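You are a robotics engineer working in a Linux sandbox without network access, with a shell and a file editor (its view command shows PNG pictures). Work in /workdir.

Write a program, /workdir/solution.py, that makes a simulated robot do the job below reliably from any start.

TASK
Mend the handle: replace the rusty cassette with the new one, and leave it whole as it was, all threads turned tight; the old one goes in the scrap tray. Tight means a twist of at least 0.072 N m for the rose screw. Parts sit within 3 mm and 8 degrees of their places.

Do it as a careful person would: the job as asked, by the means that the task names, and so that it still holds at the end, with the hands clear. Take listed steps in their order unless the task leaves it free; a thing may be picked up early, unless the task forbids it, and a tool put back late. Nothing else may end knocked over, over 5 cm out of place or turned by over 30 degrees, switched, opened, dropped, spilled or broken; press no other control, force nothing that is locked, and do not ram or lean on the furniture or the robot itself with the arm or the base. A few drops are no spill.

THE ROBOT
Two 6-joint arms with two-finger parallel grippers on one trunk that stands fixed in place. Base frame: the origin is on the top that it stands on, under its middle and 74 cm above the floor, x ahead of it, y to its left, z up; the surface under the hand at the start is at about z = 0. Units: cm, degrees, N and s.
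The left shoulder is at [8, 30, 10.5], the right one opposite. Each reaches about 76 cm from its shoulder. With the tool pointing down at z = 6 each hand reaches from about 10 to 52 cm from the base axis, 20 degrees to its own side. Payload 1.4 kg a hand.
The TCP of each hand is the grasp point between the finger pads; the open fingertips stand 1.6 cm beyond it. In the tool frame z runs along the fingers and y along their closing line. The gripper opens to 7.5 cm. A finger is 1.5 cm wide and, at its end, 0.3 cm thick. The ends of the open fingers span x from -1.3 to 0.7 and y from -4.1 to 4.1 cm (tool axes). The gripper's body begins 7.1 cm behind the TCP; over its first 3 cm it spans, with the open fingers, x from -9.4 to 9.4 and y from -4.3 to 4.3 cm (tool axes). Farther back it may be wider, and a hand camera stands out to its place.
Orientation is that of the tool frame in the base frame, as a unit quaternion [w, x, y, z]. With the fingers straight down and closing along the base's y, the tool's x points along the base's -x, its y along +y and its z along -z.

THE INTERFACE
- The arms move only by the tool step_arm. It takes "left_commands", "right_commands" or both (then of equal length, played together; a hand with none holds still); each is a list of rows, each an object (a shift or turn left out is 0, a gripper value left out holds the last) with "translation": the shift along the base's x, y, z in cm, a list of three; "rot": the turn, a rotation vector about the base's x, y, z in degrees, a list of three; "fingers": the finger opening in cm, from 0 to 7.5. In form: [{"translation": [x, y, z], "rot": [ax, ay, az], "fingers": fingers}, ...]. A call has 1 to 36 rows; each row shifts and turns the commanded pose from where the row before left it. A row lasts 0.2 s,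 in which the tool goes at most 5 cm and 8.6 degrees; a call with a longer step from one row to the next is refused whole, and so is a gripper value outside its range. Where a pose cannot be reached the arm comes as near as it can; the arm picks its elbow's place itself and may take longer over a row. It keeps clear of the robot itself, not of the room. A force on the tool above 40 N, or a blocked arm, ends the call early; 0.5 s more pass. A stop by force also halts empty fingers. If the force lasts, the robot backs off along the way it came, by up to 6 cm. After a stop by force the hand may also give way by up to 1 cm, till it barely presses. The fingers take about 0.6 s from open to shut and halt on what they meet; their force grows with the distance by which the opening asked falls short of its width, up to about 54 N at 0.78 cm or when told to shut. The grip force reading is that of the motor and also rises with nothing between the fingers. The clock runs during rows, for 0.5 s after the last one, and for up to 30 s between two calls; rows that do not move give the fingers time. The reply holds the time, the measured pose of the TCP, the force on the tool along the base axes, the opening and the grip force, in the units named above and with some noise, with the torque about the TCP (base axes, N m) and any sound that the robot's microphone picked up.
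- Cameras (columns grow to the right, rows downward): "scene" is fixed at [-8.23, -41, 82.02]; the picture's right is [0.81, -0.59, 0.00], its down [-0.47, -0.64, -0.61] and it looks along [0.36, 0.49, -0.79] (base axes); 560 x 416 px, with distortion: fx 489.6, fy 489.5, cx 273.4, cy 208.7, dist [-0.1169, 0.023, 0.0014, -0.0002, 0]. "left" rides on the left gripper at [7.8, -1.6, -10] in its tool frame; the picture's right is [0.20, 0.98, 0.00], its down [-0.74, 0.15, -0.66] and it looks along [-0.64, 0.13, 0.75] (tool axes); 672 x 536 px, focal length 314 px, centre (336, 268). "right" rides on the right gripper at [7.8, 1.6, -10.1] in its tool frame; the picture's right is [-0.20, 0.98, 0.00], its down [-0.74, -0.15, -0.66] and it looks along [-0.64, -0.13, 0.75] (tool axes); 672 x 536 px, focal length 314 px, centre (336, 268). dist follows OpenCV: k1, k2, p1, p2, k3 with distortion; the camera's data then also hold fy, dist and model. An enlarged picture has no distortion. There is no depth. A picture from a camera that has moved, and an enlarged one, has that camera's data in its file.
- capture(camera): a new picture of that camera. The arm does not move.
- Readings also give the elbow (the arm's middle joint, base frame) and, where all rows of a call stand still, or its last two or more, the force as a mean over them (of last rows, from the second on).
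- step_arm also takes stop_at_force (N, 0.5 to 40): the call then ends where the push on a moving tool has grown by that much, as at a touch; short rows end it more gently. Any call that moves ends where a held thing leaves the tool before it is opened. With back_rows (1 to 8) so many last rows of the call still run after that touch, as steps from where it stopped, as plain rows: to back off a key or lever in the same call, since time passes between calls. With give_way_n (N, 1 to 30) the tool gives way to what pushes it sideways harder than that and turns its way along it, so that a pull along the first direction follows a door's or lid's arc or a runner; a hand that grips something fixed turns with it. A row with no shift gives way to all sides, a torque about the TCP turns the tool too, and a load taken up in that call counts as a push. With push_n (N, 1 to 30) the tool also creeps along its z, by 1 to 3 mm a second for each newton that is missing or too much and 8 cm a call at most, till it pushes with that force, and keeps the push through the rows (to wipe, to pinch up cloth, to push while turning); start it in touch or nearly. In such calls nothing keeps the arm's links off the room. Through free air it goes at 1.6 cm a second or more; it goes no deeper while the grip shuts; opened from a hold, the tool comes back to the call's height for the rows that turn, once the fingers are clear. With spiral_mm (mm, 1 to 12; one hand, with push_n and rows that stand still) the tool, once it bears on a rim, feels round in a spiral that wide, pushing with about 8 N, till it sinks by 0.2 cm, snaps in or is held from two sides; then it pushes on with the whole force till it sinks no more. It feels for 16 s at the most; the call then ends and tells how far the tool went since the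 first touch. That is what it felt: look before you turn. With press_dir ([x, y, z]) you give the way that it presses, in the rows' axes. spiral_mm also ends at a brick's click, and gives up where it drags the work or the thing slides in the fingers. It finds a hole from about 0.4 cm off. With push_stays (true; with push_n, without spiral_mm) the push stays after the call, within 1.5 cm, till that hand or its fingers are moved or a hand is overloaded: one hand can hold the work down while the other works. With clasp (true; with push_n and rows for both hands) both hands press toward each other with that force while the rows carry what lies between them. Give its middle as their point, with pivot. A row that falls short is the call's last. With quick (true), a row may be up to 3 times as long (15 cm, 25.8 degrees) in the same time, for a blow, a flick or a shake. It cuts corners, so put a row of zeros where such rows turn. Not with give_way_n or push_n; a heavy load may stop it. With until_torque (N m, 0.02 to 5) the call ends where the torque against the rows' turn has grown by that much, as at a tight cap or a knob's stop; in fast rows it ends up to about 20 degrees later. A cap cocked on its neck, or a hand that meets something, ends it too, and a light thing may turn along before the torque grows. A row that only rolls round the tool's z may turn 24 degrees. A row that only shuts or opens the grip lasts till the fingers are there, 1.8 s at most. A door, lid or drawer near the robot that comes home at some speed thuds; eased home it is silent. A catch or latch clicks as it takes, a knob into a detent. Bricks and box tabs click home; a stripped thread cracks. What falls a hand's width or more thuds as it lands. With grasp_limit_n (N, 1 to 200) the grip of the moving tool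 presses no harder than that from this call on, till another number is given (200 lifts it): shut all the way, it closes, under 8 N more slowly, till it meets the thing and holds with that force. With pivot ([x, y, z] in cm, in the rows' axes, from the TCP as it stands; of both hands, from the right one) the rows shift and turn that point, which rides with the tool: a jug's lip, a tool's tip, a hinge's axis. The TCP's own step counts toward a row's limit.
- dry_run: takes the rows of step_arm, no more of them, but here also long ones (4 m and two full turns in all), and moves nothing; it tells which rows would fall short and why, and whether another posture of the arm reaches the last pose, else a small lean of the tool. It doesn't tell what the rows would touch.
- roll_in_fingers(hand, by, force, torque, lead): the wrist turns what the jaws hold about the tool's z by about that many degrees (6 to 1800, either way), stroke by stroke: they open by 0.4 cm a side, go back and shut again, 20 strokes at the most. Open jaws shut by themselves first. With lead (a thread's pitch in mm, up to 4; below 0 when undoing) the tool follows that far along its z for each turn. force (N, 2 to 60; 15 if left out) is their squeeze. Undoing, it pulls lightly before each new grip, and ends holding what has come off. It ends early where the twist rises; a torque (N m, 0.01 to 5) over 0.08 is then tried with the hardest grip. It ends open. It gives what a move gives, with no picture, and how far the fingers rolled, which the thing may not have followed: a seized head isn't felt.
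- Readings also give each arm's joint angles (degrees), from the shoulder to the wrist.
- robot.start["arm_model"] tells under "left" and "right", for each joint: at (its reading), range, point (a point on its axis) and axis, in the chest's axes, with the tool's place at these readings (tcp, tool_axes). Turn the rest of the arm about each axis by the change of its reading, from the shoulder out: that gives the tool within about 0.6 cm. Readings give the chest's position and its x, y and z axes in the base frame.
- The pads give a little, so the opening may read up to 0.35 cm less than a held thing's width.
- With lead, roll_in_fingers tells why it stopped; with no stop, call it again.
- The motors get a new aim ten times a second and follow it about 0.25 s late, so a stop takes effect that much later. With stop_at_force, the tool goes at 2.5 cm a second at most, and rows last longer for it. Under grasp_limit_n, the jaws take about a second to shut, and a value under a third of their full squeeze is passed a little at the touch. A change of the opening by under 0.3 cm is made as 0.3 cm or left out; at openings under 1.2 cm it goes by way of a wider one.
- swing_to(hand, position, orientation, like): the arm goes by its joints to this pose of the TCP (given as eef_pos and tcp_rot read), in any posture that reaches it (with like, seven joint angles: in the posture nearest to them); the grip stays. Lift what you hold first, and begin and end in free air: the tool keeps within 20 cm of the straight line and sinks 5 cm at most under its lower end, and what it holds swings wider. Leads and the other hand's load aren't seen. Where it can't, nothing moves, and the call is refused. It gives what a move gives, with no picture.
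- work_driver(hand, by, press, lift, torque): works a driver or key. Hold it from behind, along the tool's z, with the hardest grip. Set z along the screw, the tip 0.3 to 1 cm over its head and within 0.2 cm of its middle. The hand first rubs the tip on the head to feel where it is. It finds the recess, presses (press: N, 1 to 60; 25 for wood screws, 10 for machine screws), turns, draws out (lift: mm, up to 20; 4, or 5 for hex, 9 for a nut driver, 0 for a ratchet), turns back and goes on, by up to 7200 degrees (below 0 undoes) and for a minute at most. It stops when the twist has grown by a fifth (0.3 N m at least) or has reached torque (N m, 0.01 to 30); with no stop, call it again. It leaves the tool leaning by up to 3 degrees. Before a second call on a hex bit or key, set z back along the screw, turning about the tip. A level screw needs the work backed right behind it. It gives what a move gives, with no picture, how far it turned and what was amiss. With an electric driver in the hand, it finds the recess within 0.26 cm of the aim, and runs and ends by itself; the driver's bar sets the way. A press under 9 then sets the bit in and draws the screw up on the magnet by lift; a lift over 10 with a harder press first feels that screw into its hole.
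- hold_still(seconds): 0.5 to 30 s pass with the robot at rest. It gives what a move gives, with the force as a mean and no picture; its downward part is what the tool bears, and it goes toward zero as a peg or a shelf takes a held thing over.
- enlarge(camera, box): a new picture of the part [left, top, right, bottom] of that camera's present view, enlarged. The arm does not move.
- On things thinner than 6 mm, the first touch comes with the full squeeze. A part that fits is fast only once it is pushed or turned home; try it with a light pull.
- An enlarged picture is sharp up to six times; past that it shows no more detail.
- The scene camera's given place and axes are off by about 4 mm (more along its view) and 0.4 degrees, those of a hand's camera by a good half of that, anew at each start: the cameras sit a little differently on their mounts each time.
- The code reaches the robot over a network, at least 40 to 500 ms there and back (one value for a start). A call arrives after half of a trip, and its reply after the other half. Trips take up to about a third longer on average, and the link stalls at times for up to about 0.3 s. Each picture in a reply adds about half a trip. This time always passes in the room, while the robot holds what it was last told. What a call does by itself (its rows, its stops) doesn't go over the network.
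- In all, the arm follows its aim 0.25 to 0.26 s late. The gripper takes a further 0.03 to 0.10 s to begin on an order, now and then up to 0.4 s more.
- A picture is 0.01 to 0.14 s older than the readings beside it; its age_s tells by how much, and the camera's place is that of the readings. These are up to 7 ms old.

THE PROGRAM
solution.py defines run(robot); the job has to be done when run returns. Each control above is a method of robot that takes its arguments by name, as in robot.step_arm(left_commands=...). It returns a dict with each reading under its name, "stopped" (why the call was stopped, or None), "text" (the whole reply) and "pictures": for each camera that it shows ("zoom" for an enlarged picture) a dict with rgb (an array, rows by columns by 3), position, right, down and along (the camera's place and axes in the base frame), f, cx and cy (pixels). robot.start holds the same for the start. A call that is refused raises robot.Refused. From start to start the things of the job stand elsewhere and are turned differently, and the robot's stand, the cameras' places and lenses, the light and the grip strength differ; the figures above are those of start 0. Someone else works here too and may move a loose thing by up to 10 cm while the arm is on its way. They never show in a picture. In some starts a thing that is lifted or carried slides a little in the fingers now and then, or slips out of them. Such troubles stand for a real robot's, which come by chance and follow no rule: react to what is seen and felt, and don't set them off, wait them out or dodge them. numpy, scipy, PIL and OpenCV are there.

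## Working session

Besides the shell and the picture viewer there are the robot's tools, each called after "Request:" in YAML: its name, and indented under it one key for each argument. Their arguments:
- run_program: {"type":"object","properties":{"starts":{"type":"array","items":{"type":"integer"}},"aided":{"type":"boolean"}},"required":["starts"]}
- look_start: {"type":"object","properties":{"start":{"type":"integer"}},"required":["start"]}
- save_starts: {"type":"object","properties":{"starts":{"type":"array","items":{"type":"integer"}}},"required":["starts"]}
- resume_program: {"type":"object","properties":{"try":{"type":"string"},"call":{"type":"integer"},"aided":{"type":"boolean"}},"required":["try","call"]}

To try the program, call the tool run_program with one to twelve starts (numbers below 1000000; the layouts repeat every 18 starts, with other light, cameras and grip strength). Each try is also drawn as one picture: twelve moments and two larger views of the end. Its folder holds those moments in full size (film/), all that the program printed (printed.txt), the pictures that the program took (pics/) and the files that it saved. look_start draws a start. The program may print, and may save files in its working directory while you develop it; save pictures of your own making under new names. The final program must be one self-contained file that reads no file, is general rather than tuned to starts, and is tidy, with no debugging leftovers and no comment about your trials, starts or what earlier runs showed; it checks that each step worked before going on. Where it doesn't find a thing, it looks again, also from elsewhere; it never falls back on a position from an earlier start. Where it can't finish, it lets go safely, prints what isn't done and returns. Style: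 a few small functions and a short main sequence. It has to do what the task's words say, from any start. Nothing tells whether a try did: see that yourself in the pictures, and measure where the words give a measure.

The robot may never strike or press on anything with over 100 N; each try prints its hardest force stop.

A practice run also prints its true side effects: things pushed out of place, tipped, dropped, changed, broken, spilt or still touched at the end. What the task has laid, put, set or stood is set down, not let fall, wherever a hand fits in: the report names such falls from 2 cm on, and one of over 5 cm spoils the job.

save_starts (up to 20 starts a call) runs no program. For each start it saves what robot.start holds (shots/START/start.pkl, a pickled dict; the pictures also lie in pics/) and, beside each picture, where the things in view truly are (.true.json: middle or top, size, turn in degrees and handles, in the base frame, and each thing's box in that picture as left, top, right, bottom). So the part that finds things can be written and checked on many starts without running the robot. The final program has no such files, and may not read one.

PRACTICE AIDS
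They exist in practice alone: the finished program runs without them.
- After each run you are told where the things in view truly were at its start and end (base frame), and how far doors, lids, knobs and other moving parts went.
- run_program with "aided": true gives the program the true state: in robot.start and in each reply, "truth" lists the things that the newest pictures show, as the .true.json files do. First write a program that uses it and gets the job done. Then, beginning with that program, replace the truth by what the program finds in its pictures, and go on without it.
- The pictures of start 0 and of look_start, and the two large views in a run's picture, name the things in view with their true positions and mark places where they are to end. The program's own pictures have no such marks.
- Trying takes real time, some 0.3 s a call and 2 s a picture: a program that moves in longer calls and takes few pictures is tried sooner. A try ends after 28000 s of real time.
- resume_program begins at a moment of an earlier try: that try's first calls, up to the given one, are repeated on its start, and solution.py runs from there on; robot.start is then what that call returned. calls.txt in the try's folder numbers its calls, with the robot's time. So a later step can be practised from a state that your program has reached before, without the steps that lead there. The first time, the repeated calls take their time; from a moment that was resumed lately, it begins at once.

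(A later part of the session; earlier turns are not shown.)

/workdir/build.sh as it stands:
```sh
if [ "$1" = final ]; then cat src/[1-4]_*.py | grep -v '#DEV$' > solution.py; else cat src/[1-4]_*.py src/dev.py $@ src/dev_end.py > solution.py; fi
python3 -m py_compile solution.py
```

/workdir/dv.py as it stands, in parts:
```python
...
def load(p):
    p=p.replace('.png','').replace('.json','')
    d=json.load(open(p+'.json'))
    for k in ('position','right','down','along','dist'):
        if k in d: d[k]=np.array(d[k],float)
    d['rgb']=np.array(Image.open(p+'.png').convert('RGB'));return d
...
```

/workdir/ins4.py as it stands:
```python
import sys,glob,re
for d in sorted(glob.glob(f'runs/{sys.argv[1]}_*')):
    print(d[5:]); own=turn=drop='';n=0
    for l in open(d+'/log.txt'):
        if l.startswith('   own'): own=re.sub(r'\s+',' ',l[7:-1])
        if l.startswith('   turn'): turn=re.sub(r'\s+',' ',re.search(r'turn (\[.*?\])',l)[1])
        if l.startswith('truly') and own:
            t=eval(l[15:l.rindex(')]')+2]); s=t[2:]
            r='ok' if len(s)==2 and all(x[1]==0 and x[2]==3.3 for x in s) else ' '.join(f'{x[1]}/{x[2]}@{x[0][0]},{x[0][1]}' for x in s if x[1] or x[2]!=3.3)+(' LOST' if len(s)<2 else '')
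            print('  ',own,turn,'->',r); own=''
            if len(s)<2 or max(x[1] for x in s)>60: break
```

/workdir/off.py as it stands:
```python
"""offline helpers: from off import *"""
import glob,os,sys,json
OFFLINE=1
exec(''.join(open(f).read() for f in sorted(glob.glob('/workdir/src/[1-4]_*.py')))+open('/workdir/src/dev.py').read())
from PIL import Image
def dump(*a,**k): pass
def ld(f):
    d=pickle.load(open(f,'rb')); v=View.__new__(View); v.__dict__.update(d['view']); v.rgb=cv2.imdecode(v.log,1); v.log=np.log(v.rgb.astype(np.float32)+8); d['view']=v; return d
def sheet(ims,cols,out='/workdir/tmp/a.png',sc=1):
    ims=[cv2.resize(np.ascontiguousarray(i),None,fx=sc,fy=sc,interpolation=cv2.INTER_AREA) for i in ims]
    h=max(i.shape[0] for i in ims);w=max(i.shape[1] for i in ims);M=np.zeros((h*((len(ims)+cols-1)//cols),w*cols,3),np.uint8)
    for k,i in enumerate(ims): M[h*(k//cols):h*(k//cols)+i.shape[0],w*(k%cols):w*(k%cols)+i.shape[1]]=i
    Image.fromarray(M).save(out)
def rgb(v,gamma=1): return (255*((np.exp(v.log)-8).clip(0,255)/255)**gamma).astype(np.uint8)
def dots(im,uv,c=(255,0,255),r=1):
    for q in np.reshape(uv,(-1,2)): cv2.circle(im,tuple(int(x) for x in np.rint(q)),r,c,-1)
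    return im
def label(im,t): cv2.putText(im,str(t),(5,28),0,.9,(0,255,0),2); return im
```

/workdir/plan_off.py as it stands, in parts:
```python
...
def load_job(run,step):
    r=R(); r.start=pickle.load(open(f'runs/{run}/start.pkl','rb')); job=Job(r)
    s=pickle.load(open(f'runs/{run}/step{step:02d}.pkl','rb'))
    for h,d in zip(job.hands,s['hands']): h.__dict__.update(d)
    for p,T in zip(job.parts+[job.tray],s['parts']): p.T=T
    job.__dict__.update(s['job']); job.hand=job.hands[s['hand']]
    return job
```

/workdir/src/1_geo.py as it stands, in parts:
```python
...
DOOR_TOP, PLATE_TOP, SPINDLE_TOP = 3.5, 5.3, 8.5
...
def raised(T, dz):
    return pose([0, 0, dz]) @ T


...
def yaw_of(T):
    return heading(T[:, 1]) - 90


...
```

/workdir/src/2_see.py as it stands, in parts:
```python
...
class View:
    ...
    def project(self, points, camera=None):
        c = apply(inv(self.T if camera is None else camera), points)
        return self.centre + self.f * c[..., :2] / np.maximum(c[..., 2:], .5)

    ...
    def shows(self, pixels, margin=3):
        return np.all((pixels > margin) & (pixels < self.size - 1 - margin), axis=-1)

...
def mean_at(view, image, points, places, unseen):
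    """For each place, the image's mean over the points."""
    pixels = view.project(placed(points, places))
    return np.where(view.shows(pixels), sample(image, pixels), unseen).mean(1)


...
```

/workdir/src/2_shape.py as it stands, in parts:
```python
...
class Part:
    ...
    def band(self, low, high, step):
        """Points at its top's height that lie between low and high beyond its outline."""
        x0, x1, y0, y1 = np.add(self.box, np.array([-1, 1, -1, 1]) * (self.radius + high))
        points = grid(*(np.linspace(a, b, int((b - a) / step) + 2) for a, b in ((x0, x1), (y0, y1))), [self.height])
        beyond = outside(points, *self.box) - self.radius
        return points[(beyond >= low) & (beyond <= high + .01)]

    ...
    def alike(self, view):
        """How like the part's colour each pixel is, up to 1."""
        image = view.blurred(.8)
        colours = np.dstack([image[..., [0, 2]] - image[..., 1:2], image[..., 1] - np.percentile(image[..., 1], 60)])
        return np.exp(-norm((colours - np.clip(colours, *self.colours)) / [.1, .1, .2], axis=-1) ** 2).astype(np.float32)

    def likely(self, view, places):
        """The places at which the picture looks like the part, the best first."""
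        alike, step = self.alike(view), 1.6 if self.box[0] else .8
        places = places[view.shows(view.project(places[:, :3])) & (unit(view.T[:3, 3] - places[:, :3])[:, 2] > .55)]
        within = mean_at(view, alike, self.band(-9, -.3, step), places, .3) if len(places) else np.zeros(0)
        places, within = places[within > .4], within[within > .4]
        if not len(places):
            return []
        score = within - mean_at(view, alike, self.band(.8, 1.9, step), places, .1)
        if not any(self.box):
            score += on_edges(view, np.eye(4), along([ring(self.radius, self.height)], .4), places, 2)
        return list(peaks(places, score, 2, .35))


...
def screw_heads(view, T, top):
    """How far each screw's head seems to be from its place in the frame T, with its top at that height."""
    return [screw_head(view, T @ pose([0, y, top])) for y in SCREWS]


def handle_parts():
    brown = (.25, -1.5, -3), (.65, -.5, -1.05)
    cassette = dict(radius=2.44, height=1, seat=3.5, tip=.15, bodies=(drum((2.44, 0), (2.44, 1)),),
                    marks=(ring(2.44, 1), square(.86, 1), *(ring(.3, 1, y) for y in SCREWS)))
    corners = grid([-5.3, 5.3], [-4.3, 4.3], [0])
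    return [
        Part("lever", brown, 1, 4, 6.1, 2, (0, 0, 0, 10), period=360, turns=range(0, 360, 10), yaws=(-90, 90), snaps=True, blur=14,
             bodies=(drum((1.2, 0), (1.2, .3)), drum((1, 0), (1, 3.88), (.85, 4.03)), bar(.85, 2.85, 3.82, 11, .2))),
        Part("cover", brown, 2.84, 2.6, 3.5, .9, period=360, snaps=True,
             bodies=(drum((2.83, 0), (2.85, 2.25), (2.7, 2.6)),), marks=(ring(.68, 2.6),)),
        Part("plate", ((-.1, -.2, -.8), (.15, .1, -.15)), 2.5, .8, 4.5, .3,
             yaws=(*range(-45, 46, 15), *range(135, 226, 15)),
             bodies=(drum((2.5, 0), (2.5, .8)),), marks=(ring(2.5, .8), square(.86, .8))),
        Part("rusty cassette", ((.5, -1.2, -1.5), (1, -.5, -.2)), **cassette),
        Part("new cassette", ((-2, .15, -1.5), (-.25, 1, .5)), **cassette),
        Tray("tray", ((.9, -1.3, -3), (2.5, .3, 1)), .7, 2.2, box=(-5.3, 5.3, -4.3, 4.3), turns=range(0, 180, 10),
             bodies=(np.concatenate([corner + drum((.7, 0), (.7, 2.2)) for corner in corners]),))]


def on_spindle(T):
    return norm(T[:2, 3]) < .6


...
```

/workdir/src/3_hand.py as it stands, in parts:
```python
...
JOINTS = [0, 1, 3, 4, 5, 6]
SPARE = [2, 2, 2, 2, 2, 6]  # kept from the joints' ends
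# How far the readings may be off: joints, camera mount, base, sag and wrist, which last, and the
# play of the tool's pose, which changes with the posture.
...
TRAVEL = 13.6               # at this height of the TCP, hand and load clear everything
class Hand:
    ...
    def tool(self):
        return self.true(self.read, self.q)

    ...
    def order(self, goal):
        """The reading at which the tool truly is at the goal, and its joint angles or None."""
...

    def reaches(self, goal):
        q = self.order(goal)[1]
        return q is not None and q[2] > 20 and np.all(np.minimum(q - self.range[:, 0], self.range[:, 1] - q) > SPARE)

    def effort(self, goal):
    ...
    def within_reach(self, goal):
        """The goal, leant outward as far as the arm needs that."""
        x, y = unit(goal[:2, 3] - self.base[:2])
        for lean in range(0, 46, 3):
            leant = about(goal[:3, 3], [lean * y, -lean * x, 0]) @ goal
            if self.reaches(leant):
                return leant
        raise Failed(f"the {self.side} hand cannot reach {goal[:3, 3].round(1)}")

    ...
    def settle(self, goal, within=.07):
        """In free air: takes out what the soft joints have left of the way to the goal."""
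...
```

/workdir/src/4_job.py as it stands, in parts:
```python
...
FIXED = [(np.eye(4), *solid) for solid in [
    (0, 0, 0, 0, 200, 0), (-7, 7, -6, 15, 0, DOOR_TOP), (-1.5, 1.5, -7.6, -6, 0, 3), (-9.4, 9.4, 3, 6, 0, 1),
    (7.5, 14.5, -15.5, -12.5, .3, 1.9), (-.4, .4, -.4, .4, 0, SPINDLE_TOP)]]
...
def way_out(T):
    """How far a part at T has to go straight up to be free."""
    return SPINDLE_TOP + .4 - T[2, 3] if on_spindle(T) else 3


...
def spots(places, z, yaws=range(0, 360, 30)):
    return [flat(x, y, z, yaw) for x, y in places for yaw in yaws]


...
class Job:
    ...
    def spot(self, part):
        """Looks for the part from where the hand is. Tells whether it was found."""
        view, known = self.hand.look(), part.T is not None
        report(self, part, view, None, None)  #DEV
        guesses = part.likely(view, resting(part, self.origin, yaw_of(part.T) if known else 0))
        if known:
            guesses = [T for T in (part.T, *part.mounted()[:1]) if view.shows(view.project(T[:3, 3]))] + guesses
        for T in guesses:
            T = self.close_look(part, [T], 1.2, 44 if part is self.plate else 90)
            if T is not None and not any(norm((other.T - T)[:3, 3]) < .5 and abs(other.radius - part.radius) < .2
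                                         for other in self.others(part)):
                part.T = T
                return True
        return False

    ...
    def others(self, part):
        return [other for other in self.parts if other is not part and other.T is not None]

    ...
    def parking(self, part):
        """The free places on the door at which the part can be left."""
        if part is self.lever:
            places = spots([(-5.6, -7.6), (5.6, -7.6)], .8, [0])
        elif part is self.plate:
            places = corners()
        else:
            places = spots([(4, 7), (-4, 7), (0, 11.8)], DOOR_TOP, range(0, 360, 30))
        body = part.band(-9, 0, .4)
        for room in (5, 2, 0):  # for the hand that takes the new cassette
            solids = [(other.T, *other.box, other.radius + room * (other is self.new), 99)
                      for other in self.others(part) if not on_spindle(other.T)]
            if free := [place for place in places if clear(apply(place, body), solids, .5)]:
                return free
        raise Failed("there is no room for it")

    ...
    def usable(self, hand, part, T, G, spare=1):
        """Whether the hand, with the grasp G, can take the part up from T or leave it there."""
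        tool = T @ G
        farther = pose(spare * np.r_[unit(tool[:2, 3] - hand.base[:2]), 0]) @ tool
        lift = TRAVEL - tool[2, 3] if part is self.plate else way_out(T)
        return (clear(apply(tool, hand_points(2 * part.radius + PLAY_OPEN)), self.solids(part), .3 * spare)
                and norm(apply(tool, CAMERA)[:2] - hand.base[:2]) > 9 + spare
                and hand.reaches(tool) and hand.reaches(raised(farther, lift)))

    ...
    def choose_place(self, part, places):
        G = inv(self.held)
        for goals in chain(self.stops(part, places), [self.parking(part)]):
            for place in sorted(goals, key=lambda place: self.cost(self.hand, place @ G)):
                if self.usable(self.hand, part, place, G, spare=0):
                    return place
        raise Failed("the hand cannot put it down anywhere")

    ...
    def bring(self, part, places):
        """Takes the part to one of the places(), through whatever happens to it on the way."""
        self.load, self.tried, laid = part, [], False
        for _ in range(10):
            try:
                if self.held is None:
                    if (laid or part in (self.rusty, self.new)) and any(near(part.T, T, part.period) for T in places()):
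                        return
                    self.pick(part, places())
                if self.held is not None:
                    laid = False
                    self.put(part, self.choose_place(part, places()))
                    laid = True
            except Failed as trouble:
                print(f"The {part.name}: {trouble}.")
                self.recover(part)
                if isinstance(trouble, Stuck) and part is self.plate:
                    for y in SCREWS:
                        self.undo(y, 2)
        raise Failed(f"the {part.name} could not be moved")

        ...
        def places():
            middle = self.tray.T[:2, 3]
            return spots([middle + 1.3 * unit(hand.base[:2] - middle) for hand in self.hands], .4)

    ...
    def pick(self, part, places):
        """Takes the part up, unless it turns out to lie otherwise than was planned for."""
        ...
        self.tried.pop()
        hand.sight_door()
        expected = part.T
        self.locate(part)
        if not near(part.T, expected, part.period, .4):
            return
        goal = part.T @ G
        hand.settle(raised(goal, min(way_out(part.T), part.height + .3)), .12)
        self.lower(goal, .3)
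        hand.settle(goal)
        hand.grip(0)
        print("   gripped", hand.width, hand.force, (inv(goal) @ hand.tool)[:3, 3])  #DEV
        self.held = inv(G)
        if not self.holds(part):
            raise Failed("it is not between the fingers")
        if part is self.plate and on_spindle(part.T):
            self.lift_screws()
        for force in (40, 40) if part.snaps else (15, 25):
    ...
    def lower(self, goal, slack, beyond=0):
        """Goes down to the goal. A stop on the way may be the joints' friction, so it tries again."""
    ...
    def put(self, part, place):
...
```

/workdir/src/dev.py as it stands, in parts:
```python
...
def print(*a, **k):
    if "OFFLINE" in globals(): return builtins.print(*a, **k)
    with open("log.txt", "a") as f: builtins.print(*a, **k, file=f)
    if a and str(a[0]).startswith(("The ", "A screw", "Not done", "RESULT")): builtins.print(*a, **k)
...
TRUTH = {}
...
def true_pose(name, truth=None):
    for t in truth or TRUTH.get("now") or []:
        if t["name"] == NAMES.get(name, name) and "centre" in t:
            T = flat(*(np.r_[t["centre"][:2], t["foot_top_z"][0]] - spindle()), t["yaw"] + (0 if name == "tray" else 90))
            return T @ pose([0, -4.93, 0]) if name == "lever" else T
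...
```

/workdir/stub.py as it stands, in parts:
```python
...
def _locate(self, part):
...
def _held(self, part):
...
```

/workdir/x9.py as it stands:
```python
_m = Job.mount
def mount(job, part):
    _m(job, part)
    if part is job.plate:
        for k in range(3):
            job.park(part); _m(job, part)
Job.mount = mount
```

```bash
cd /workdir && python3 - <<'E'
import re
def sub(f,a,b,n=1):
    s=open(f).read(); assert s.count(a)>=1,(f,a); assert n==0 or s.count(a)==n,(f,a,s.count(a)); open(f,'w').write(s.replace(a,b))
H='src/3_hand.py'; J='src/4_job.py'; S='src/2_shape.py'
sub(H,'SPARE = [2, 2, 2, 2, 2, 6]  # kept from the joints\' ends\n','')
sub(H,'''    def reaches(self, goal):
        q = self.order(goal)[1]
        return q is not None and q[2] > 20 and np.all(np.minimum(q - self.range[:, 0], self.range[:, 1] - q) > SPARE)
''','''    def reaches(self, goal, roll=6):
        """Whether the arm gets there with a bent elbow, short of its joints' ends and with so much roll to spare."""
        q = self.order(goal)[1]
        return q is not None and q[2] > 20 and np.all(abs(q - self.range.mean(1)) < np.ptp(self.range, axis=1) / 2 - [2, 2, 2, 2, 2, roll])
''')
sub(H,'if self.reaches(leant):','if self.reaches(leant, roll=0):')
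sub(J,'''    (0, 0, 0, 0, 200, 0), (-7, 7, -6, 15, 0, DOOR_TOP), (-1.5''','''    (0, 0, 0, 0, 200, -.4), (-7, 7, -6, 15, 0, DOOR_TOP - .4), (-1.5''')
sub(J,'''        lift = TRAVEL - tool[2, 3] if part is self.plate else way_out(T)
''','''        lift = TRAVEL - tool[2, 3] if part is self.plate and spare > 0 else way_out(T)
''')
sub(J,'and hand.reaches(tool) and hand.reaches(raised(farther, lift)))','and all(hand.reaches(each, 5 + 4 * spare) for each in (tool, raised(farther, lift))))')
sub(J,'self.lower(goal, .3)\n        hand.settle(goal)','self.lower(goal, .45)\n        hand.settle(goal)')
sub(J,'spots([(-5.6, -7.6), (5.6, -7.6)], .8, [0])','spots([(-5.6, -8), (5.6, -8)], .8, [0])')
E
grep -n "G = inv(self.held)" -A8 src/4_job.py; grep -h "^   to \[.5.6\|^   to \[-5.6" -A12 runs/060_*/log.txt | grep "see lever" | cut -c1-150 | head -24
```

```text
257:        G = inv(self.held)
258-        for goals in chain(self.stops(part, places), [self.parking(part)]):
259-            for place in sorted(goals, key=lambda place: self.cost(self.hand, place @ G)):
260-                if self.usable(self.hand, part, place, G, spare=0):
261-                    return place
262-        raise Failed("the hand cannot put it down anywhere")
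263-
264-    # ---- moving parts
265-
   see lever [-5.57 -7.62  4.33] 0 -> [0.04 0.01 0.04] [-0.2 -0.5  0. ] 0.78 | err [-0.   0.   0.1] 0 
   see lever [-5.6 -7.6  0.8] 0 -> [-0.01 -0.1   0.15] [-0.4 -0.1 -0.3] 0.94 | err [-0.  -0.1  0.1] -0 
   see lever [ 5.6  -7.66  4.38] -0 -> [ 0.07 -0.03  0.08] [-0.3 -0.8  0.5] 0.8 | err [-0.  -0.1  0.1] 0 
   see lever [ 5.6 -7.6  0.8] 0 -> [-0.09  0.01  0.04] [-0.2 -0.  -0.4] 0.94 | err [-0.  0.  0.] 1 
   see lever [-5.6  -7.69  4.41] -0 -> [ 0.12 -0.13  0.17] [-0.3 -0.3  0.1] 0.9 | err [ 0.  0. -0.] -0 
   see lever [-5.6 -7.6  0.8] 0 -> [ 0.   -0.02  0.09] [-0.5 -0.  -0.2] 0.95 | err [0.  0.  0.1] -0 
   see lever [ 5.57 -7.62  4.26] 0 -> [-0.04  0.13  0.03] [-0.3 -0.8 -0.3] 0.85 | err [-0.1  0.1 -0.1] -0 
   see lever [ 5.6 -7.6  0.8] 0 -> [ 0.1  -0.17 -0.  ] [-0.5 -0.2 -0.1] 0.95 | err [-0.1 -0.  -0. ] -0 
   see lever [-5.52 -7.71  4.46] -1 -> [-0.08  0.1  -0.06] [0.3 0.1 0. ] 0.83 | err [0.1 0.  0. ] 0 
   see lever [-5.6 -7.6  0.8] 0 -> [-0.16 -0.19  0.08] [-0.5  0.2  0. ] 0.95 | err [0.  0.  0.1] 0 
   see lever [ 5.63 -7.59  4.13] -0 -> [ 0.05  0.05 -0.02] [ 1.5 -0.9  0.5] 0.75 | err [-0. -0.  0.] 0 
   see lever [ 5.6 -7.6  0.8] 0 -> [ 0.01 -0.03  0.12] [-0.2 -0.3 -0.6] 0.95 | err [-0.  -0.   0.1] 0 
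   see lever [ 5.75 -7.67  4.5 ] -0 -> [ 0.14 -0.02 -0.04] [-0.3 -0.5 -0.2] 0.88 | err [-0.  -0.1  0.1] -0 
   see lever [ 5.6 -7.6  0.8] 0 -> [ 0.05 -0.03  0.06] [-0.2 -0.1  0.3] 0.96 | err [ 0.  -0.1  0.1] 0 
   see lever [-5.73 -7.58  4.25] -0 -> [0.14 0.11 0.02] [ 0.  -0.5 -0. ] 0.78 | err [ 0.1  0.2 -0.1] -0 
   see lever [-5.6 -7.6  0.8] 0 -> [-0.02 -0.18  0.01] [-0.1  0.2  0.1] 0.95 | err [0.1 0.  0. ] 0 
   see lever [-5.79 -7.44  4.02] -0 -> [-0.05 -0.02 -0.14] [ 0.6 -0.7  0.7] 0.68 | err [0.1 0.3 0.3] 0 
   see lever [-5.6 -7.6  0.8] 0 -> [ 0.04 -0.27  0.04] [-0.1 -0.3 -0.1] 0.67 | err [ 0. -0.  0.] -0 
   see lever [-5.79 -7.46  4.15] -1 -> [0.05 0.07 0.11] [-1.  -0.9 -0.2] 0.67 | err [ 0.  -0.3  0.3] 0 
   see lever [-5.6 -7.6  0.8] 0 -> [0.04 0.2  0.08] [-0.2  0.1  0.7] 0.65 | err [-0.   0.   0.1] -0 
   see lever [-5.34 -7.41  4.41] -0 -> [-0.09 -0.05 -0.07] [-0.4 -0.8 -0.1] 0.89 | err [ 0.1  0.1 -0.1] -0 
   see lever [-5.6 -7.6  0.8] 0 -> [0.05 0.   0.09] [-0.4 -0.1 -0.3] 0.96 | err [0.  0.  0.1] 1 
   see lever [-5.77 -7.55  4.38] -0 -> [ 0.12 -0.01  0.1 ] [-0.1 -0.9  0.1] 0.88 | err [ 0.1 -0.   0.1] 0 
   see lever [-5.6 -7.6  0.8] 0 -> [-0.03  0.05  0.11] [-0.3  0.1  0.1] 0.95 | err [-0.  -0.   0.1] 0 
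```

```bash
cd /workdir && cat > sub.py <<'E'
def sub(f,a,b,n=1):
    s=open(f).read(); assert s.count(a)>=1,(f,a); assert n==0 or s.count(a)==n,(f,a,s.count(a)); open(f,'w').write(s.replace(a,b))
G='src/1_geo.py'; V='src/2_see.py'; H='src/3_hand.py'; J='src/4_job.py'; S='src/2_shape.py'
E
python3 - <<'E'
from sub import *
sub(S,'''    def likely(self, view, places):''','''    def likeness(self, view, T):
        return mean_at(view, self.alike(view), self.band(-9, -.3, .8), np.array([[*T[:3, 3], yaw_of(T)]]), .3)[0]

    def likely(self, view, places):''')
sub(J,'''            if T is not None and not any(norm((other.T - T)[:3, 3]) < .5 and abs(other.radius - part.radius) < .2
                                         for other in self.others(part)):
''','''            if T is not None and all(other.likeness(view, T) < part.likeness(view, T) + .2
                                     for other in self.parts if abs(other.radius - part.radius) < .2):
''')
sub(J,'''        self.load, self.tried, laid = part, [], False
''','''        self.load, self.tried, laid, balks = part, [], False, 0
''')
sub(J,'''                    self.pick(part, places())
                if self.held is not None:
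                    laid = False
                    self.put(part, self.choose_place(part, places()))
                    laid = True
            except Failed as trouble:
                print(f"The {part.name}: {trouble}.")
''','''                    self.pick(part, places())
                    balks = 0
                if self.held is not None:
                    laid = False
                    self.put(part, self.choose_place(part, places() if balks < 2 else self.parking(part)))
                    laid = True
            except Failed as trouble:
                print(f"The {part.name}: {trouble}.")
                balks += 1
''')
E
cat > t35.py <<'E'
from off import *
P={p.name:p for p in handle_parts()}
N=['plate','rusty cassette','new cassette']
import collections
res=collections.defaultdict(list)
for f in sorted(glob.glob('runs/0[56][0-9]_*/d*_wide.pkl')):
    d=ld(f); v=d['view']
    if not d['truth']: continue
    TRUTH['start']=pickle.load(open(os.path.dirname(f)+'/start.pkl','rb'))['truth']
    Ts={n:true_pose(n,d['truth']) for n in N}
    for n in N:
        T=Ts[n]
        if T is None or not v.shows(v.project(T[:3,3]),30): continue
        if on_spindle(T) and (n!='plate' and Ts['plate'] is not None and on_spindle(Ts['plate'])): continue
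        c=true_pose('cover',d['truth'])
        if c is not None and norm((c-T)[:2,3])<1: continue
        l=[P[m].likeness(v,T) for m in N]; i=N.index(n)
        res[n].append((round(l[i]-max(l[:i]+l[i+1:]),2),f[5:]))
for n in N: r=sorted(res[n]); print(n,len(r),r[:4],r[len(r)//2][0])
E
OMP_NUM_THREADS=1 python3 t35.py
```

```text
plate 122 [(np.float32(0.27), '055_start200/d038_wide.pkl'), (np.float32(0.28), '055_start200/d026_wide.pkl'), (np.float32(0.3), '054_start209/d038_wide.pkl'), (np.float32(0.3), '055_start200/d028_wide.pkl')] 0.81
rusty cassette 125 [(np.float32(-0.04), '055_start202/d092_wide.pkl'), (np.float32(-0.02), '054_start202/d076_wide.pkl'), (np.float32(-0.02), '054_start202/d103_wide.pkl'), (np.float32(-0.01), '054_start202/d049_wide.pkl')] 0.69
new cassette 94 [(np.float32(-0.0), '058_start213/d109_wide.pkl'), (np.float32(0.08), '058_start213/d078_wide.pkl'), (np.float32(0.27), '058_start213/d019_wide.pkl'), (np.float32(0.29), '060_start232/d025_wide.pkl')] 0.77
```

```bash
cd /workdir && sh build.sh x9.py
```

```text
(no output)
```

Request:
run_program:
  starts: [236,237]
  aided: true

```text
start 236: the program ran to its end; ended at 585 s after 332 calls; force stops 0; side effects: none; picture: runs/085_start236/film.png
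truly, at the start (base frame, cm): new cassette middle [36.4, -33.1, 0.5], turned 167.0 degrees; rose cover middle [33.0, -22.5, 4.8], turned -90.0 degrees; door lever middle [33.0, -17.6, 8.1], turned -90.0 degrees; handle scrap top [49.9, 2.8, 0.4], turned -82.0 degrees; cross screwdriver middle [32.1, 7.4, 1.5], turned -118.0 degrees; door handle leaflet middle [67.3, -19.7, 13.3], turned -91.0 degrees; scrap tray middle [49.9, 2.8, 1.1], turned -82.0 degrees
truly, at the end (base frame, cm): new cassette middle [36.4, -33.1, 0.5], turned 167.0 degrees; rose plate middle [31.4, -18.1, 5.6], turned 167.0 degrees; rose cover middle [29.0, -15.4, 4.8], turned -61.0 degrees; door lever middle [27.4, -25.6, 2.8], turned -90.0 degrees; rusty cassette middle [33.0, -22.5, 4.0], turned -90.0 degrees; handle scrap top [49.9, 2.8, 0.4], turned -82.0 degrees; cross screwdriver middle [32.1, 7.4, 1.5], turned -118.0 degrees
The plate: the right hand was stopped on its way.
Not done, as the plate cannot be found: lift off the plate, scrap the rusty cassette, fit the new cassette, fit the plate, tighten the first screw, tighten the second screw, press on the cover, press on the lever.
RESULT ended 585.2

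start 237: the program ran to its end; ended at 1503 s after 904 calls; force stops 0; side effects: none; picture: runs/085_start237/film.png
truly, at the start (base frame, cm): new cassette middle [31.5, -44.4, 0.5], turned -88.0 degrees; rose cover middle [23.0, -17.5, 4.8], turned -90.0 degrees; door lever middle [23.0, -12.6, 8.1], turned -90.0 degrees; scrap tray middle [31.2, 17.5, 1.1], turned -98.0 degrees; door handle leaflet middle [53.7, -8.4, 13.3], turned -101.0 degrees; cross screwdriver middle [11.0, 10.6, 1.5], turned -94.0 degrees
truly, at the end (base frame, cm): rose cover middle [23.0, -17.5, 4.8], turned -90.0 degrees; door lever middle [22.9, -12.6, 8.1], turned -89.0 degrees; rusty cassette middle [30.3, 18.2, 0.9], turned -90.0 degrees; handle scrap top [31.2, 17.5, 0.4], turned -98.0 degrees; scrap tray middle [31.2, 17.5, 1.1], turned -98.0 degrees; cross screwdriver middle [11.0, 10.6, 1.5], turned -94.0 degrees
The rusty cassette: the tray has moved.
The rusty cassette: the tray has moved.
The plate: a screw has missed its thread.
RESULT ended 1502.6
```

```bash
cd /workdir; python3 ins4.py 085; grep -n "STEP 8" -A22 runs/085_start236/log.txt | cut -c1-260; grep -n "tray has moved" -B8 runs/085_start237/log.txt | cut -c1-200
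```

```text
085_start236
085_start237
   [-0.02 -0.02] [-0.02 -0.07] yaw 0.0 push [-1. 1.] tilt [ 0. -1.42] [-0.19 0.09 0.14] -> 11/3.4@-0.1,-1.8
   [0.18 0.03] [-0.18 0.12] yaw 5.0 push [ 1. -1.] tilt [-1.78 0. ] [0.17 0.05 0.23] -> ok
   [0.14 0.03] [-0.1 0.02] yaw 3.9 push [-1. -1.] tilt [-0. 0.] [-0. -0.09 -0.32] -> ok
   [ 0.11 -0.03] [-0.14 -0.03] yaw 4.0 push [1. 1.] tilt [ 0. -0.] [-0.1 0.08 0.27] -> ok
   [ 0.14 -0.02] [-0.12 -0.02] yaw 4.1 push [-1. 1.] tilt [0. 0.] [-0.12 -0.02 -0.23] -> ok
106:  | back [ 0.03 -0.17 -0.16] [ 0.  -0.6  0.1]=== STEP 8 bring after call 201 t 446.5
107-PLAN plate right yaw 30 lean 0 446.5 call 201
108-   door right 4 of 4 1.5 [-0.   -0.09  0.02] [-0.05 -0.02 -0.13]
109-   see plate [0.  0.  4.5] 0 -> [-0.01 -0.01  0.07] [ 0.   0.1 -0. ] 0.92 | err [-0.  -0.   0.1] -0 
110-   lowered [0.4 1.5 0.7] [-0.01 -0.    0.1 ] [ 0.08 -0.01 -0.23]
111-   gripped 4.86 [ 0.03 -0.25 -0.01] [-0.05  0.01  0.03]
112-   see plate [0.03 0.03 4.54] 0 -> [ 0.01 -0.03 -0.01] [-0.1 -0.1  0. ] 0.75 | err [ 0. -0.  0.] 0 
113-   turn 4 read [-0.3  -0.22  0.03] bend [-0.06 -0.14  0.01 -0.05 -0.01 -0.13] turn [ 0.78 -0.82 -0.12] [-2.5 -2.  -0.6]
114-   turn 4 read [-0.31 -0.26  0.05] bend [-0.05 -0.12 -0.01 -0.09  0.04 -0.05] turn [ 0.38 -0.16 -0.2 ] [-0.6 -1.4  0.2]
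115-   turn 4 read [-0.3  -0.34  0.03] bend [-0.04 -0.05 -0.01 -0.1   0.03  0.08] turn [0.21 0.04 0.  ] [-0.2  0.  -0.7]
116-lift           [([3.4, -10.6, 0.5], 0, 0.0, 167.0), ([0.0, 0.0, 5.2], 0, 4.7, -90.0), ([0.0, 1.8, 4.7], 0, 3.3, -70.0), ([0.0, -1.8, 4.7], 0, 3.3, -49.0)] [-0.2  0.  -0.7]
117-   lifted 4.86 [-0.5  0.2 -1.4] [-0.   -0.1   0.12]
118-   to [-6.44 14.44  3.5 ] -45 yaw -15 471.5 call 220
119-   stop: stopped in row 4 (right hand): the held thing left the tool; the commanded pose  [-2.8   6.9  13.57]
120-The plate: the right hand was stopped on its way.
121-   door right 4 of 4 0.1 [-0.02  0.01 -0.01] [0.01 0.03 0.03]
122-   see plate [-0.01 -0.01  4.57] -0 -> [-0.34 -0.27 -0.12] [-1.3  3.5  0. ] 0.55 | err [ 1.3 -4.7  1.5] -77 
123-   see plate [0.  0.  4.5] 0 -> [-0.38  0.01 -0.08] [-0.   3.8 -0. ] 0.54 | err [ 1.2 -4.4  1.4] -77 
124-   see plate [-1.55  4.8   3.5 ] -0 -> None 0.54 | err None [([31.4, -18.1, 5.6], 167.0, 133)]
125-   see plate [0.55 4.8  3.5 ] -0 -> None 0.54 | err None [([31.4, -18.1, 5.6], 167.0, 133)]
126-   see plate [-2.6   3.05  3.5 ] -0 -> None 0.54 | err None [([31.4, -18.1, 5.6], 167.0, 133)]
127-   door NOT SEEN right 0
128-   door right 3 of 4 1.7 [-0.03  0.05  0.04] [0.24 0.   0.11]
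141-   door NOT SEEN left 0
142-   see rusty cassette [ 6.75 34.07  0.72] 30 -> [-0.08 -0.17 -0.45] [ 1.9 -1.8  2.5] 0.56 | err [-0.5 -0.  -0.1] 3 
143-   lowered [0.5 0.  0.7] [0.12 0.02 0.1 ] [-0.12  0.11  0.18]
144-   gripped 4.77 [-0.26 -0.06  0.04] [ 0.08 -0.1   0.06]
145-   lifted 4.77 [-0.7  0.1 -0.9] [ 0.12 -0.03  0.13]
146-   to [ 7.1 36.   0.4] 30 yaw -15 570.4 call 283
147-   door NOT SEEN left 0
148-   see tray [ 8.29 35.47  0.  ] 82 -> [-0.97 -0.39  0.  ] [0. 0. 0.] [11.57  8.71] | err [-0.9  0.1  0. ] -0 
149:The rusty cassette: the tray has moved.
--
151-   door NOT SEEN left 0
152-   see tray [ 7.32 35.08  0.  ] 82 -> None [11.57  8.71] | err None [([31.2, 17.5, 1.1], -98.0, 0)]
153-   see tray [ 7.32 35.08  0.  ] 82 -> None [11.57  8.71] | err None [([31.2, 17.5, 1.1], -98.0, 0)]
154-   see tray [ 7.8 34.8  0. ] -268 -> None [11.57  8.71] | err None [([31.2, 17.5, 1.1], -98.0, 0)]
155-   see tray [ 5.4 34.8  0. ] -188 -> None [11.57  8.71] | err None [([31.2, 17.5, 1.1], -98.0, 0)]
156-   see tray [ 6.2 37.2  0. ] 82 -> None [11.57  8.71] | err None [([31.2, 17.5, 1.1], -98.0, 0)]
157-   door left 2 of 2 3.4 [ 0.5  -0.22  0.31] [-0.46 -0.08  0.09]
158-   see tray [ 7.32 35.08  0.  ] 82 -> [ 1.09 -0.28  0.  ] [0. 0. 0.] [11.91  9.64] | err [ 0.2 -0.2  0. ] -0 
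159:The rusty cassette: the tray has moved.
```

```bash
cd /workdir && sed -n 124,141p runs/085_start237/log.txt | cut -c1-200; sed -n 159,175p runs/085_start237/log.txt | cut -c1-200; grep -n "STEP 11" -A42 runs/085_start237/log.txt | cut -c1-220
```

```text
   lowered [2.  0.  5.8] [-0.01 -0.11 -0.11] [-0.01  0.02  0.14]
   see plate [ 6.44 -5.44  3.5 ] -45 -> [-0.07 -0.14 -0.05] [-0.1  0.4 -0.1] 0.94 | err [ 0.1 -0.1 -0.1] -0 
=== STEP 9 bring after call 250 t 511.2
PLAN rusty cassette right yaw 30 lean 21 511.2 call 250
   door right 4 of 4 1.1 [-0.03  0.03  0.01] [-0.1  -0.02  0.16]
   see rusty cassette [0.  0.  3.5] 0 -> [-0.04 -0.    0.02] [ 0.1  0.1 -0. ] 0.89 | err [-0. -0.  0.] -0 
   lowered [-0.3 -0.5  0.6] [ 0.03 -0.08  0.05] [-0.07 -0.17  0.04]
   gripped 4.75 [-0.3  -0.2   0.58] [0.01 0.02 0.03]
   lifted 4.75 [ 0.3  0.  -0.4] [0.06 0.01 0.15]
   to [ 6.9  33.96  0.4 ] 30 yaw 60 527.1 call 259
   door NOT SEEN right 0
   see tray [ 7.49 35.12  0.  ] 82 -> [0.79 0.36 0.  ] [0.  0.  0.3] [12.02  9.9 ] | err [0.1 0.5 0. ] -0 
   see rusty cassette [ 6.74 34.24  3.8 ] 30 -> [0.01 0.08 0.06] [ 0.1 -0.  -0. ] 0.83 | err [-0.2  0.   0.4] 0 
   stop: stopped in row 7 (right hand): the force on the tool changed by as much as was a [ 6.51 33.12  2.52]
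   lowered [-0.3 -1.  -0.7] [-0.09 -0.27  0.34] [-0.07  0.2  -0.04]
   see rusty cassette [ 6.9  33.96  0.4 ] 30 -> [-0.15  0.11  0.32] [0.7 0.2 0. ] 0.99 | err [-0.5  0.2  0.3] 0 
PLAN rusty cassette left yaw -15 lean 0 546.8 call 271
   door NOT SEEN left 0
The rusty cassette: the tray has moved.
   to [ 0.  11.8  3.5] -60 yaw -105 587.9 call 303
   door left 4 of 4 0.6 [-0.05  0.06 -0.07] [-0.1   0.05  0.01]
   see rusty cassette [-0.03 11.94  6.88] -60 -> [-0.2  -0.2  -0.06] [ 2.1  1.8 -2.9] 0.85 | err [-0.   0.   0.2] -0 
   lowered [ 0.6 -1.2  6.2] [-0.07  0.04  0.07] [-0.08 -0.19 -0.09]
   see rusty cassette [ 0.  11.8  3.5] -60 -> [-0.01  0.02  0.14] [ 0.   0.  -0.1] 0.98 | err [-0.1 -0.1  0.1] -0 
PLAN rusty cassette left yaw -90 lean 0 602.6 call 315
   door left 4 of 4 0.6 [0.01 0.03 0.01] [-0.08 -0.07  0.01]
   see rusty cassette [-0.01 11.82  3.64] -60 -> [ 0.12  0.09 -0.03] [ 0.  -0.   0.2] 0.99 | err [0.  0.  0.1] 0 
   lowered [ 0.3 -1.2  2.3] [-0.    0.15  0.09] [-0.01  0.01 -0.24]
   gripped 4.76 [-0.31  0.11  2.65] [ 0.01 -0.06  0.01]
   lifted 4.76 [-0.5  0.5 -0.3] [-0.25  0.09  0.24]
   to [ 7.22 35.35  0.4 ] 0 yaw -30 618.1 call 328
   door NOT SEEN left 0
   see tray [ 8.4 34.8  0. ] 82 -> [-0.16  0.01  0.  ] [0. 0. 0.] [11.79  9.48] | err [ 0.  -0.2  0. ] -0 
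   see rusty cassette [ 7.13 35.08  3.59] 0 -> [ 0.11 -0.09 -0.01] [-0.1 -0.2 -0.4] 0.87 | err [ 0.1 -0.3 -0. ] -0 
   lowered [ 1.4 -0.3  2.7] [ 0.    0.1  -0.03] [0.13 0.04 0.24]
190:=== STEP 11 bring after call 363 t 672.4
191-PLAN plate right yaw 0 lean 0 672.4 call 363
192-   door NOT SEEN right 1
193-   see plate [ 6.37 -5.58  3.45] -45 -> [ 0.03  0.18 -0.05] [ 0.1 -0.   0.5] 0.95 | err [ 0.1  0.1 -0.1] 0 
194-   lowered [-0.2 -0.1  1.4] [ 0.16 -0.07  0.06] [-0.23 -0.34 -0.35]
195-   gripped 4.84 [-0.37  0.04 -0.02] [-0.    0.02  0.03]
196-   lifted 4.84 [ 0.2 -0.1 -0.9] [-0.03  0.04  0.14]
197-   to [0.  0.  4.5] 0 yaw 45 685.8 call 373
198-   door right 4 of 4 0.4 [-0.04 -0.   -0.  ] [0.   0.04 0.02]
199-   see plate [-0.13  0.05  9.23] -0 -> [0.06 0.13 0.06] [ 0.3 -0.2 -0.3] 0.86 | err [ 0. -0. -0.] 1 
200-   lowered [ 0.2 -0.5  0. ] [ 0.07  0.09 -0.05] [-0.01  0.16  0.03]
201-   see plate [0.06 0.09 7.45] 0 -> [-0.01 -0.03 -0.02] [ 0.  -0.1 -0. ] 0.77 | err [ 0.1  0.1 -0.1] 0 
202-   own [ 0.   -0.02] [ 0.   -0.08] yaw 0.0 push [-1.  1.] tilt [ 0. -0.]
203-   lowered [ 1.1 -0.8  0.2] [ 0.27 -0.22  0.11] [-0.48 -0.39  0.23]
204-   turn 4 read [ 0.27 -0.22  2.01] bend [ 0.11 -0.13  0.03 -0.13 -0.21 -0.21] turn [ 0.61  0.6  -0.02] [ 1.1 -0.8  0.2]
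205-   turn 4 read [ 0.28 -0.26  1.98] bend [ 0.11 -0.09  0.03 -0.13 -0.24 -0.12] turn [ 0.53  0.22 -0.01] [ 0.7 -1.  -0.1]
206-   turn 4 read [ 0.27 -0.29  1.95] bend [ 0.1  -0.06 -0.01 -0.18 -0.24 -0.1 ] turn [ 0.25  0.2  -0.29] [ 1.8  0.1 -1.3]
207-   turn 4 read [ 0.27 -0.29  1.93] bend [ 0.1  -0.07  0.01 -0.1  -0.28 -0.08] turn [-0.16 -0.14  0.15] [-0.4 -1.5 -0.7]
208-   see plate [-0.14  0.12  6.43] -0 -> [ 0.01 -0.    0.03] [-0.1  0.   0. ] 0.79 | err [-0.1  0.1 -0. ] -0 
209-   own [-0.02 -0.02] [-0.02 -0.07] yaw 0.0 push [-1.  1.] tilt [ 0.   -1.42]
210-   lowered [1.8 0.6 0.7] [ 0.3  -0.23  0.11] [0.47 0.58 0.1 ]
211-   turn 4 read [ 0.3  -0.23  1.26] bend [ 0.09 -0.12  0.02 -0.12 -0.26 -0.15] turn [-0.35 -0.32  0.04] [1.8 0.6 0.7]
212-   turn 4 read [ 0.29 -0.24  1.25] bend [ 0.1  -0.14  0.01 -0.11 -0.23 -0.13] turn [-0.19  0.09  0.14] [ 2.2 -1.5 -0.7]
213-   see plate [-0.1   0.17  5.75] -0 -> [-0.01  0.01 -0.02] [0.1 0.1 0. ] 0.78 | err [-0.1  0.2  0. ] -0 
214-drop           [([0.0, 0.0, 4.0], 0, 3.5, -90.0), ([0.0, 0.0, 6.1], 1, 5.7, -90.0), ([0.0, 1.8, 5.5], 1, 4.0, 9.0), ([-0.1, -1.8, 5.5], 1, 4.0, -136.0)] [ 2.2 -1.5 -0.7]
215-   stop: stopped in row 2 (right hand): the force on the tool changed by as much as was a [-0.11 -0.01  6.37]
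216-   lowered [ 0.  -0.3  1.4] [ 0.37 -0.32  0.04] [ 0.15 -0.17  0.04]
217-   see plate [0.  0.  4.5] 0 -> [-0.02  0.08  0.04] [0.1 0.2 0. ] 0.87 | err [-0.   0.1  0. ] -0 
218-   door right 4 of 4 0.3 [0.02 0.   0.  ] [-0.04 -0.05 -0.  ]
219-HEADS 6.2 [array([ 0.02, -0.02,  0.  ]), array([-0.31, -0.12,  0.  ])]
220-truly          [([0.0, 0.0, 4.0], 0, 3.5, -90.0), ([0.0, 0.0, 4.9], 0, 4.5, -90.0), ([0.0, 1.8, 4.7], 0, 3.3, 30.0), ([-0.1, -1.8, 4.9], 11, 3.4, -146.0)] [-0.1  0.1  0.6]
221-The plate: a screw has missed its thread.
222-   door right 4 of 4 0.1 [-0.    0.01 -0.01] [-0.01  0.02  0.01]
223-   see plate [-0.02  0.08  4.54] -0 -> [ 0.04 -0.04 -0.05] [ 0. -0. -0.] 0.84 | err [ 0.  0. -0.] -0 
224-PLAN plate right yaw 30 lean 0 732.5 call 416
225-   door right 4 of 4 0.6 [-0.02  0.01  0.01] [0.06 0.02 0.05]
226-   see plate [0.02 0.04 4.49] -0 -> [ 0.02 -0.01  0.  ] [ 0.   0.1 -0. ] 0.89 | err [ 0.  0. -0.] -0 
227-   lowered [-0.1 -0.3 -0.5] [ 0.2  -0.08 -0.06] [ 0.29 -0.07  0.17]
228-   gripped 4.84 [ 0.11 -0.06  0.18] [ 0.   -0.06 -0.05]
229-   see plate [ 0.06 -0.03  4.54] -0 -> [-0.03  0.06 -0.06] [ 0.1 -0.3  0. ] 0.73 | err [ 0.  0. -0.] -0 
230-   turn 4 read [-0.35 -0.24 -0.  ] bend [-0.   -0.13  0.01 -0.04 -0.01 -0.16] turn [ 0.25 -0.64  0.15] [-1.4 -0.8 -0.4]
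231-   turn 4 read [-0.35 -0.28  0.14] bend [-0.01 -0.1   0.01 -0.02  0.05 -0.1 ] turn [ 0.22 -0.21  0.1 ] [-0.5  0.3 -0.5]
232-   turn 4 read [-0.36 -0.28  0.17] bend [-0.02 -0.09  0.03 -0.08 -0.03 -0.09] turn [0.08 0.16 0.09] [-0.2  0.2 -0.4]
```

```bash
cd /workdir && cat > t36.py <<'E'
from off import *
P={p.name:p for p in handle_parts()}
for run in sys.argv[1:]:
  for dd in sorted(glob.glob(f'runs/{run}*')):
    print(dd)
    for f in sorted(glob.glob(dd+'/d*_held.pkl')+glob.glob(dd+'/d*_locate.pkl')):
        d=pickle.load(open(f,'rb'))
        if d.get('part')!='plate' or d['found'] is None: continue
        d=ld(f); T=d['found']
        seated=on_spindle(T) and T[2,3]<4.8
        a,b=screw_heads(d['view'],T,1.7 if seated else 1.2)
        print(os.path.basename(f)[:-4].ljust(12),T[:3,3].round(1),'yaw',round(yaw_of(T),1),'tool',round(yaw_of(d['tool'])-yaw_of(T)),'|',a[:2],b[:2],'seated' if seated else '')
E
OMP_NUM_THREADS=1 python3 t36.py 085_start237
```

```text
runs/085_start237
d016_locate  [-0.   0.   4.5] yaw 0.0 tool 45 | [ 0.03 -0.01] [ 0.02 -0.05] seated
d017_held    [-0.   0.1  4.5] yaw 0.1 tool 45 | [ 0.02 -0.02] [ 0.02 -0.06] seated
d018_held    [ 6.5 -5.4  7.3] yaw -45.7 tool 45 | [-0.03 -0.01] [-0.02 -0.07] 
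d019_locate  [ 6.4 -5.6  3.4] yaw -45.1 tool 45 | [-0.04 -0.01] [-0.02 -0.07] 
d050_locate  [ 6.4 -5.4  3.4] yaw -44.6 tool 45 | [-0.03 -0.01] [-0.03 -0.07] 
d051_held    [-0.1  0.2  9.3] yaw -0.5 tool 45 | [-0.01 -0.02] [-0.01 -0.08] 
d052_held    [0.1 0.1 7.4] yaw 0.0 tool 45 | [ 0.   -0.02] [ 0.   -0.08] 
d053_held    [-0.1  0.1  6.5] yaw -0.1 tool 45 | [-0.02 -0.02] [-0.02 -0.07] 
d054_held    [-0.1  0.2  5.7] yaw -0.0 tool 45 | [-0.02 -0.02] [-0.01 -0.07] 
d057_locate  [-0.   0.1  4.5] yaw -0.0 tool 45 | [-0.01 -0.05] [-0.36 -0.11] seated
d060_locate  [0.  0.  4.5] yaw -0.0 tool 37 | [-0.01 -0.05] [-0.34 -0.1 ] seated
d061_locate  [0.  0.  4.5] yaw -0.0 tool 30 | [-0.01 -0.04] [-0.35 -0.12] seated
d062_held    [0.  0.  4.5] yaw -0.1 tool 30 | [-0.02 -0.01] [-0.3  -0.07] seated
d063_held    [ 0.  -0.1  9.4] yaw 0.1 tool 30 | [0.16 0.03] [-0.18  0.13] 
d064_held    [0.  0.1 7.5] yaw 0.0 tool 30 | [0.16 0.03] [-0.18  0.12] 
d065_held    [0.1 0.  6.4] yaw 4.9 tool 30 | [0.18 0.03] [-0.18  0.12] 
d066_held    [0.1 0.  5.7] yaw 4.9 tool 30 | [0.18 0.02] [-0.17  0.1 ] 
d069_locate  [ 0.1 -0.   4.5] yaw 0.0 tool 36 | [-0.03 -0.03] [-0.02 -0.02] seated
d071_locate  [0.  0.  4.5] yaw 0.0 tool 45 | [-0.02 -0.04] [-0.02 -0.02] seated
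d072_held    [-0.   0.1  4.5] yaw 0.2 tool 45 | [ 0.01 -0.03] [-0.01 -0.02] seated
d073_held    [ 6.3 -5.4  6.9] yaw -42.2 tool 42 | [ 0.11 -0.02] [-0.09  0.  ] 
d074_locate  [ 6.4 -5.6  3.4] yaw -45.1 tool 42 | [0.12 0.01] [-0.1   0.01] 
d076_locate  [ 6.4 -5.6  3.4] yaw -45.1 tool 45 | [0.12 0.01] [-0.1   0.01] 
d077_held    [-0.1  0.1  9.4] yaw 0.3 tool 45 | [0.14 0.03] [-0.1   0.01] 
d078_held    [ 0.  -0.   7.4] yaw -0.2 tool 45 | [0.14 0.03] [-0.1   0.02] 
d079_held    [-0.1 -0.1  6.2] yaw 4.0 tool 45 | [0.14 0.03] [-0.1   0.02] 
d080_held    [-0.  -0.1  5.5] yaw 4.2 tool 45 | [0.14 0.03] [-0.09  0.02] 
d083_locate  [-0.   0.   4.5] yaw 0.0 tool 49 | [-0.01 -0.01] [0. 0.] seated
d085_locate  [ 0.  -0.   4.5] yaw -0.0 tool 45 | [-0.01 -0.01] [0.   0.01] seated
d086_held    [-0.   0.1  4.5] yaw 0.3 tool 45 | [-0.02  0.  ] [-0.01  0.01] seated
d087_held    [ 6.2 -5.5  7. ] yaw -40.7 tool 41 | [ 0.1  -0.05] [-0.16 -0.03] 
d088_locate  [ 6.5 -5.5  3.5] yaw -45.2 tool 41 | [ 0.08 -0.01] [-0.17 -0.01] 
d090_locate  [ 6.5 -5.5  3.4] yaw -44.9 tool 45 | [ 0.08 -0.02] [-0.18 -0.01] 
d091_held    [-0.1  0.1  9.5] yaw -0.0 tool 45 | [ 0.11 -0.02] [-0.15 -0.03] 
d092_held    [-0.   0.   7.5] yaw -0.2 tool 45 | [ 0.1  -0.03] [-0.14 -0.03] 
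d093_held    [0.1 0.1 6.4] yaw 3.9 tool 45 | [ 0.11 -0.03] [-0.14 -0.03] 
d094_held    [0.  0.1 5.7] yaw 3.9 tool 45 | [ 0.11 -0.03] [-0.14 -0.02] 
d097_locate  [-0.   0.1  4.5] yaw -0.0 tool 49 | [-0.03 -0.03] [-0.02 -0.02] seated
d099_locate  [0.  0.  4.5] yaw 0.0 tool 45 | [-0.03 -0.03] [-0.02 -0.02] seated
d100_held    [-0.   0.1  4.5] yaw -0.1 tool 45 | [ 0.   -0.02] [ 0.02 -0.02] seated
d101_held    [ 6.4 -5.6  7.1] yaw -40.9 tool 41 | [ 0.12 -0.02] [-0.13  0.  ] 
d102_locate  [ 6.3 -5.4  3.4] yaw -45.3 tool 41 | [ 0.12 -0.02] [-0.14  0.  ] 
d103_locate  [ 6.3 -5.3  3.5] yaw -45.1 tool 44 | [ 0.11 -0.02] [-0.14  0.  ] 
d104_held    [-0.   0.1  9.4] yaw -0.4 tool 45 | [ 0.14 -0.03] [-0.12 -0.02] 
d105_held    [-0.1  0.   7.5] yaw 0.2 tool 45 | [ 0.15 -0.03] [-0.12 -0.02] 
d106_held    [-0.1  0.1  6.4] yaw 4.5 tool 45 | [ 0.14 -0.02] [-0.12 -0.02] 
d107_held    [-0.1  0.1  5.6] yaw 4.6 tool 45 | [ 0.14 -0.03] [-0.12 -0.02] 
d110_locate  [-0.1  0.1  4.5] yaw -0.0 tool 50 | [-0.02 -0.02] [0. 0.] seated
```

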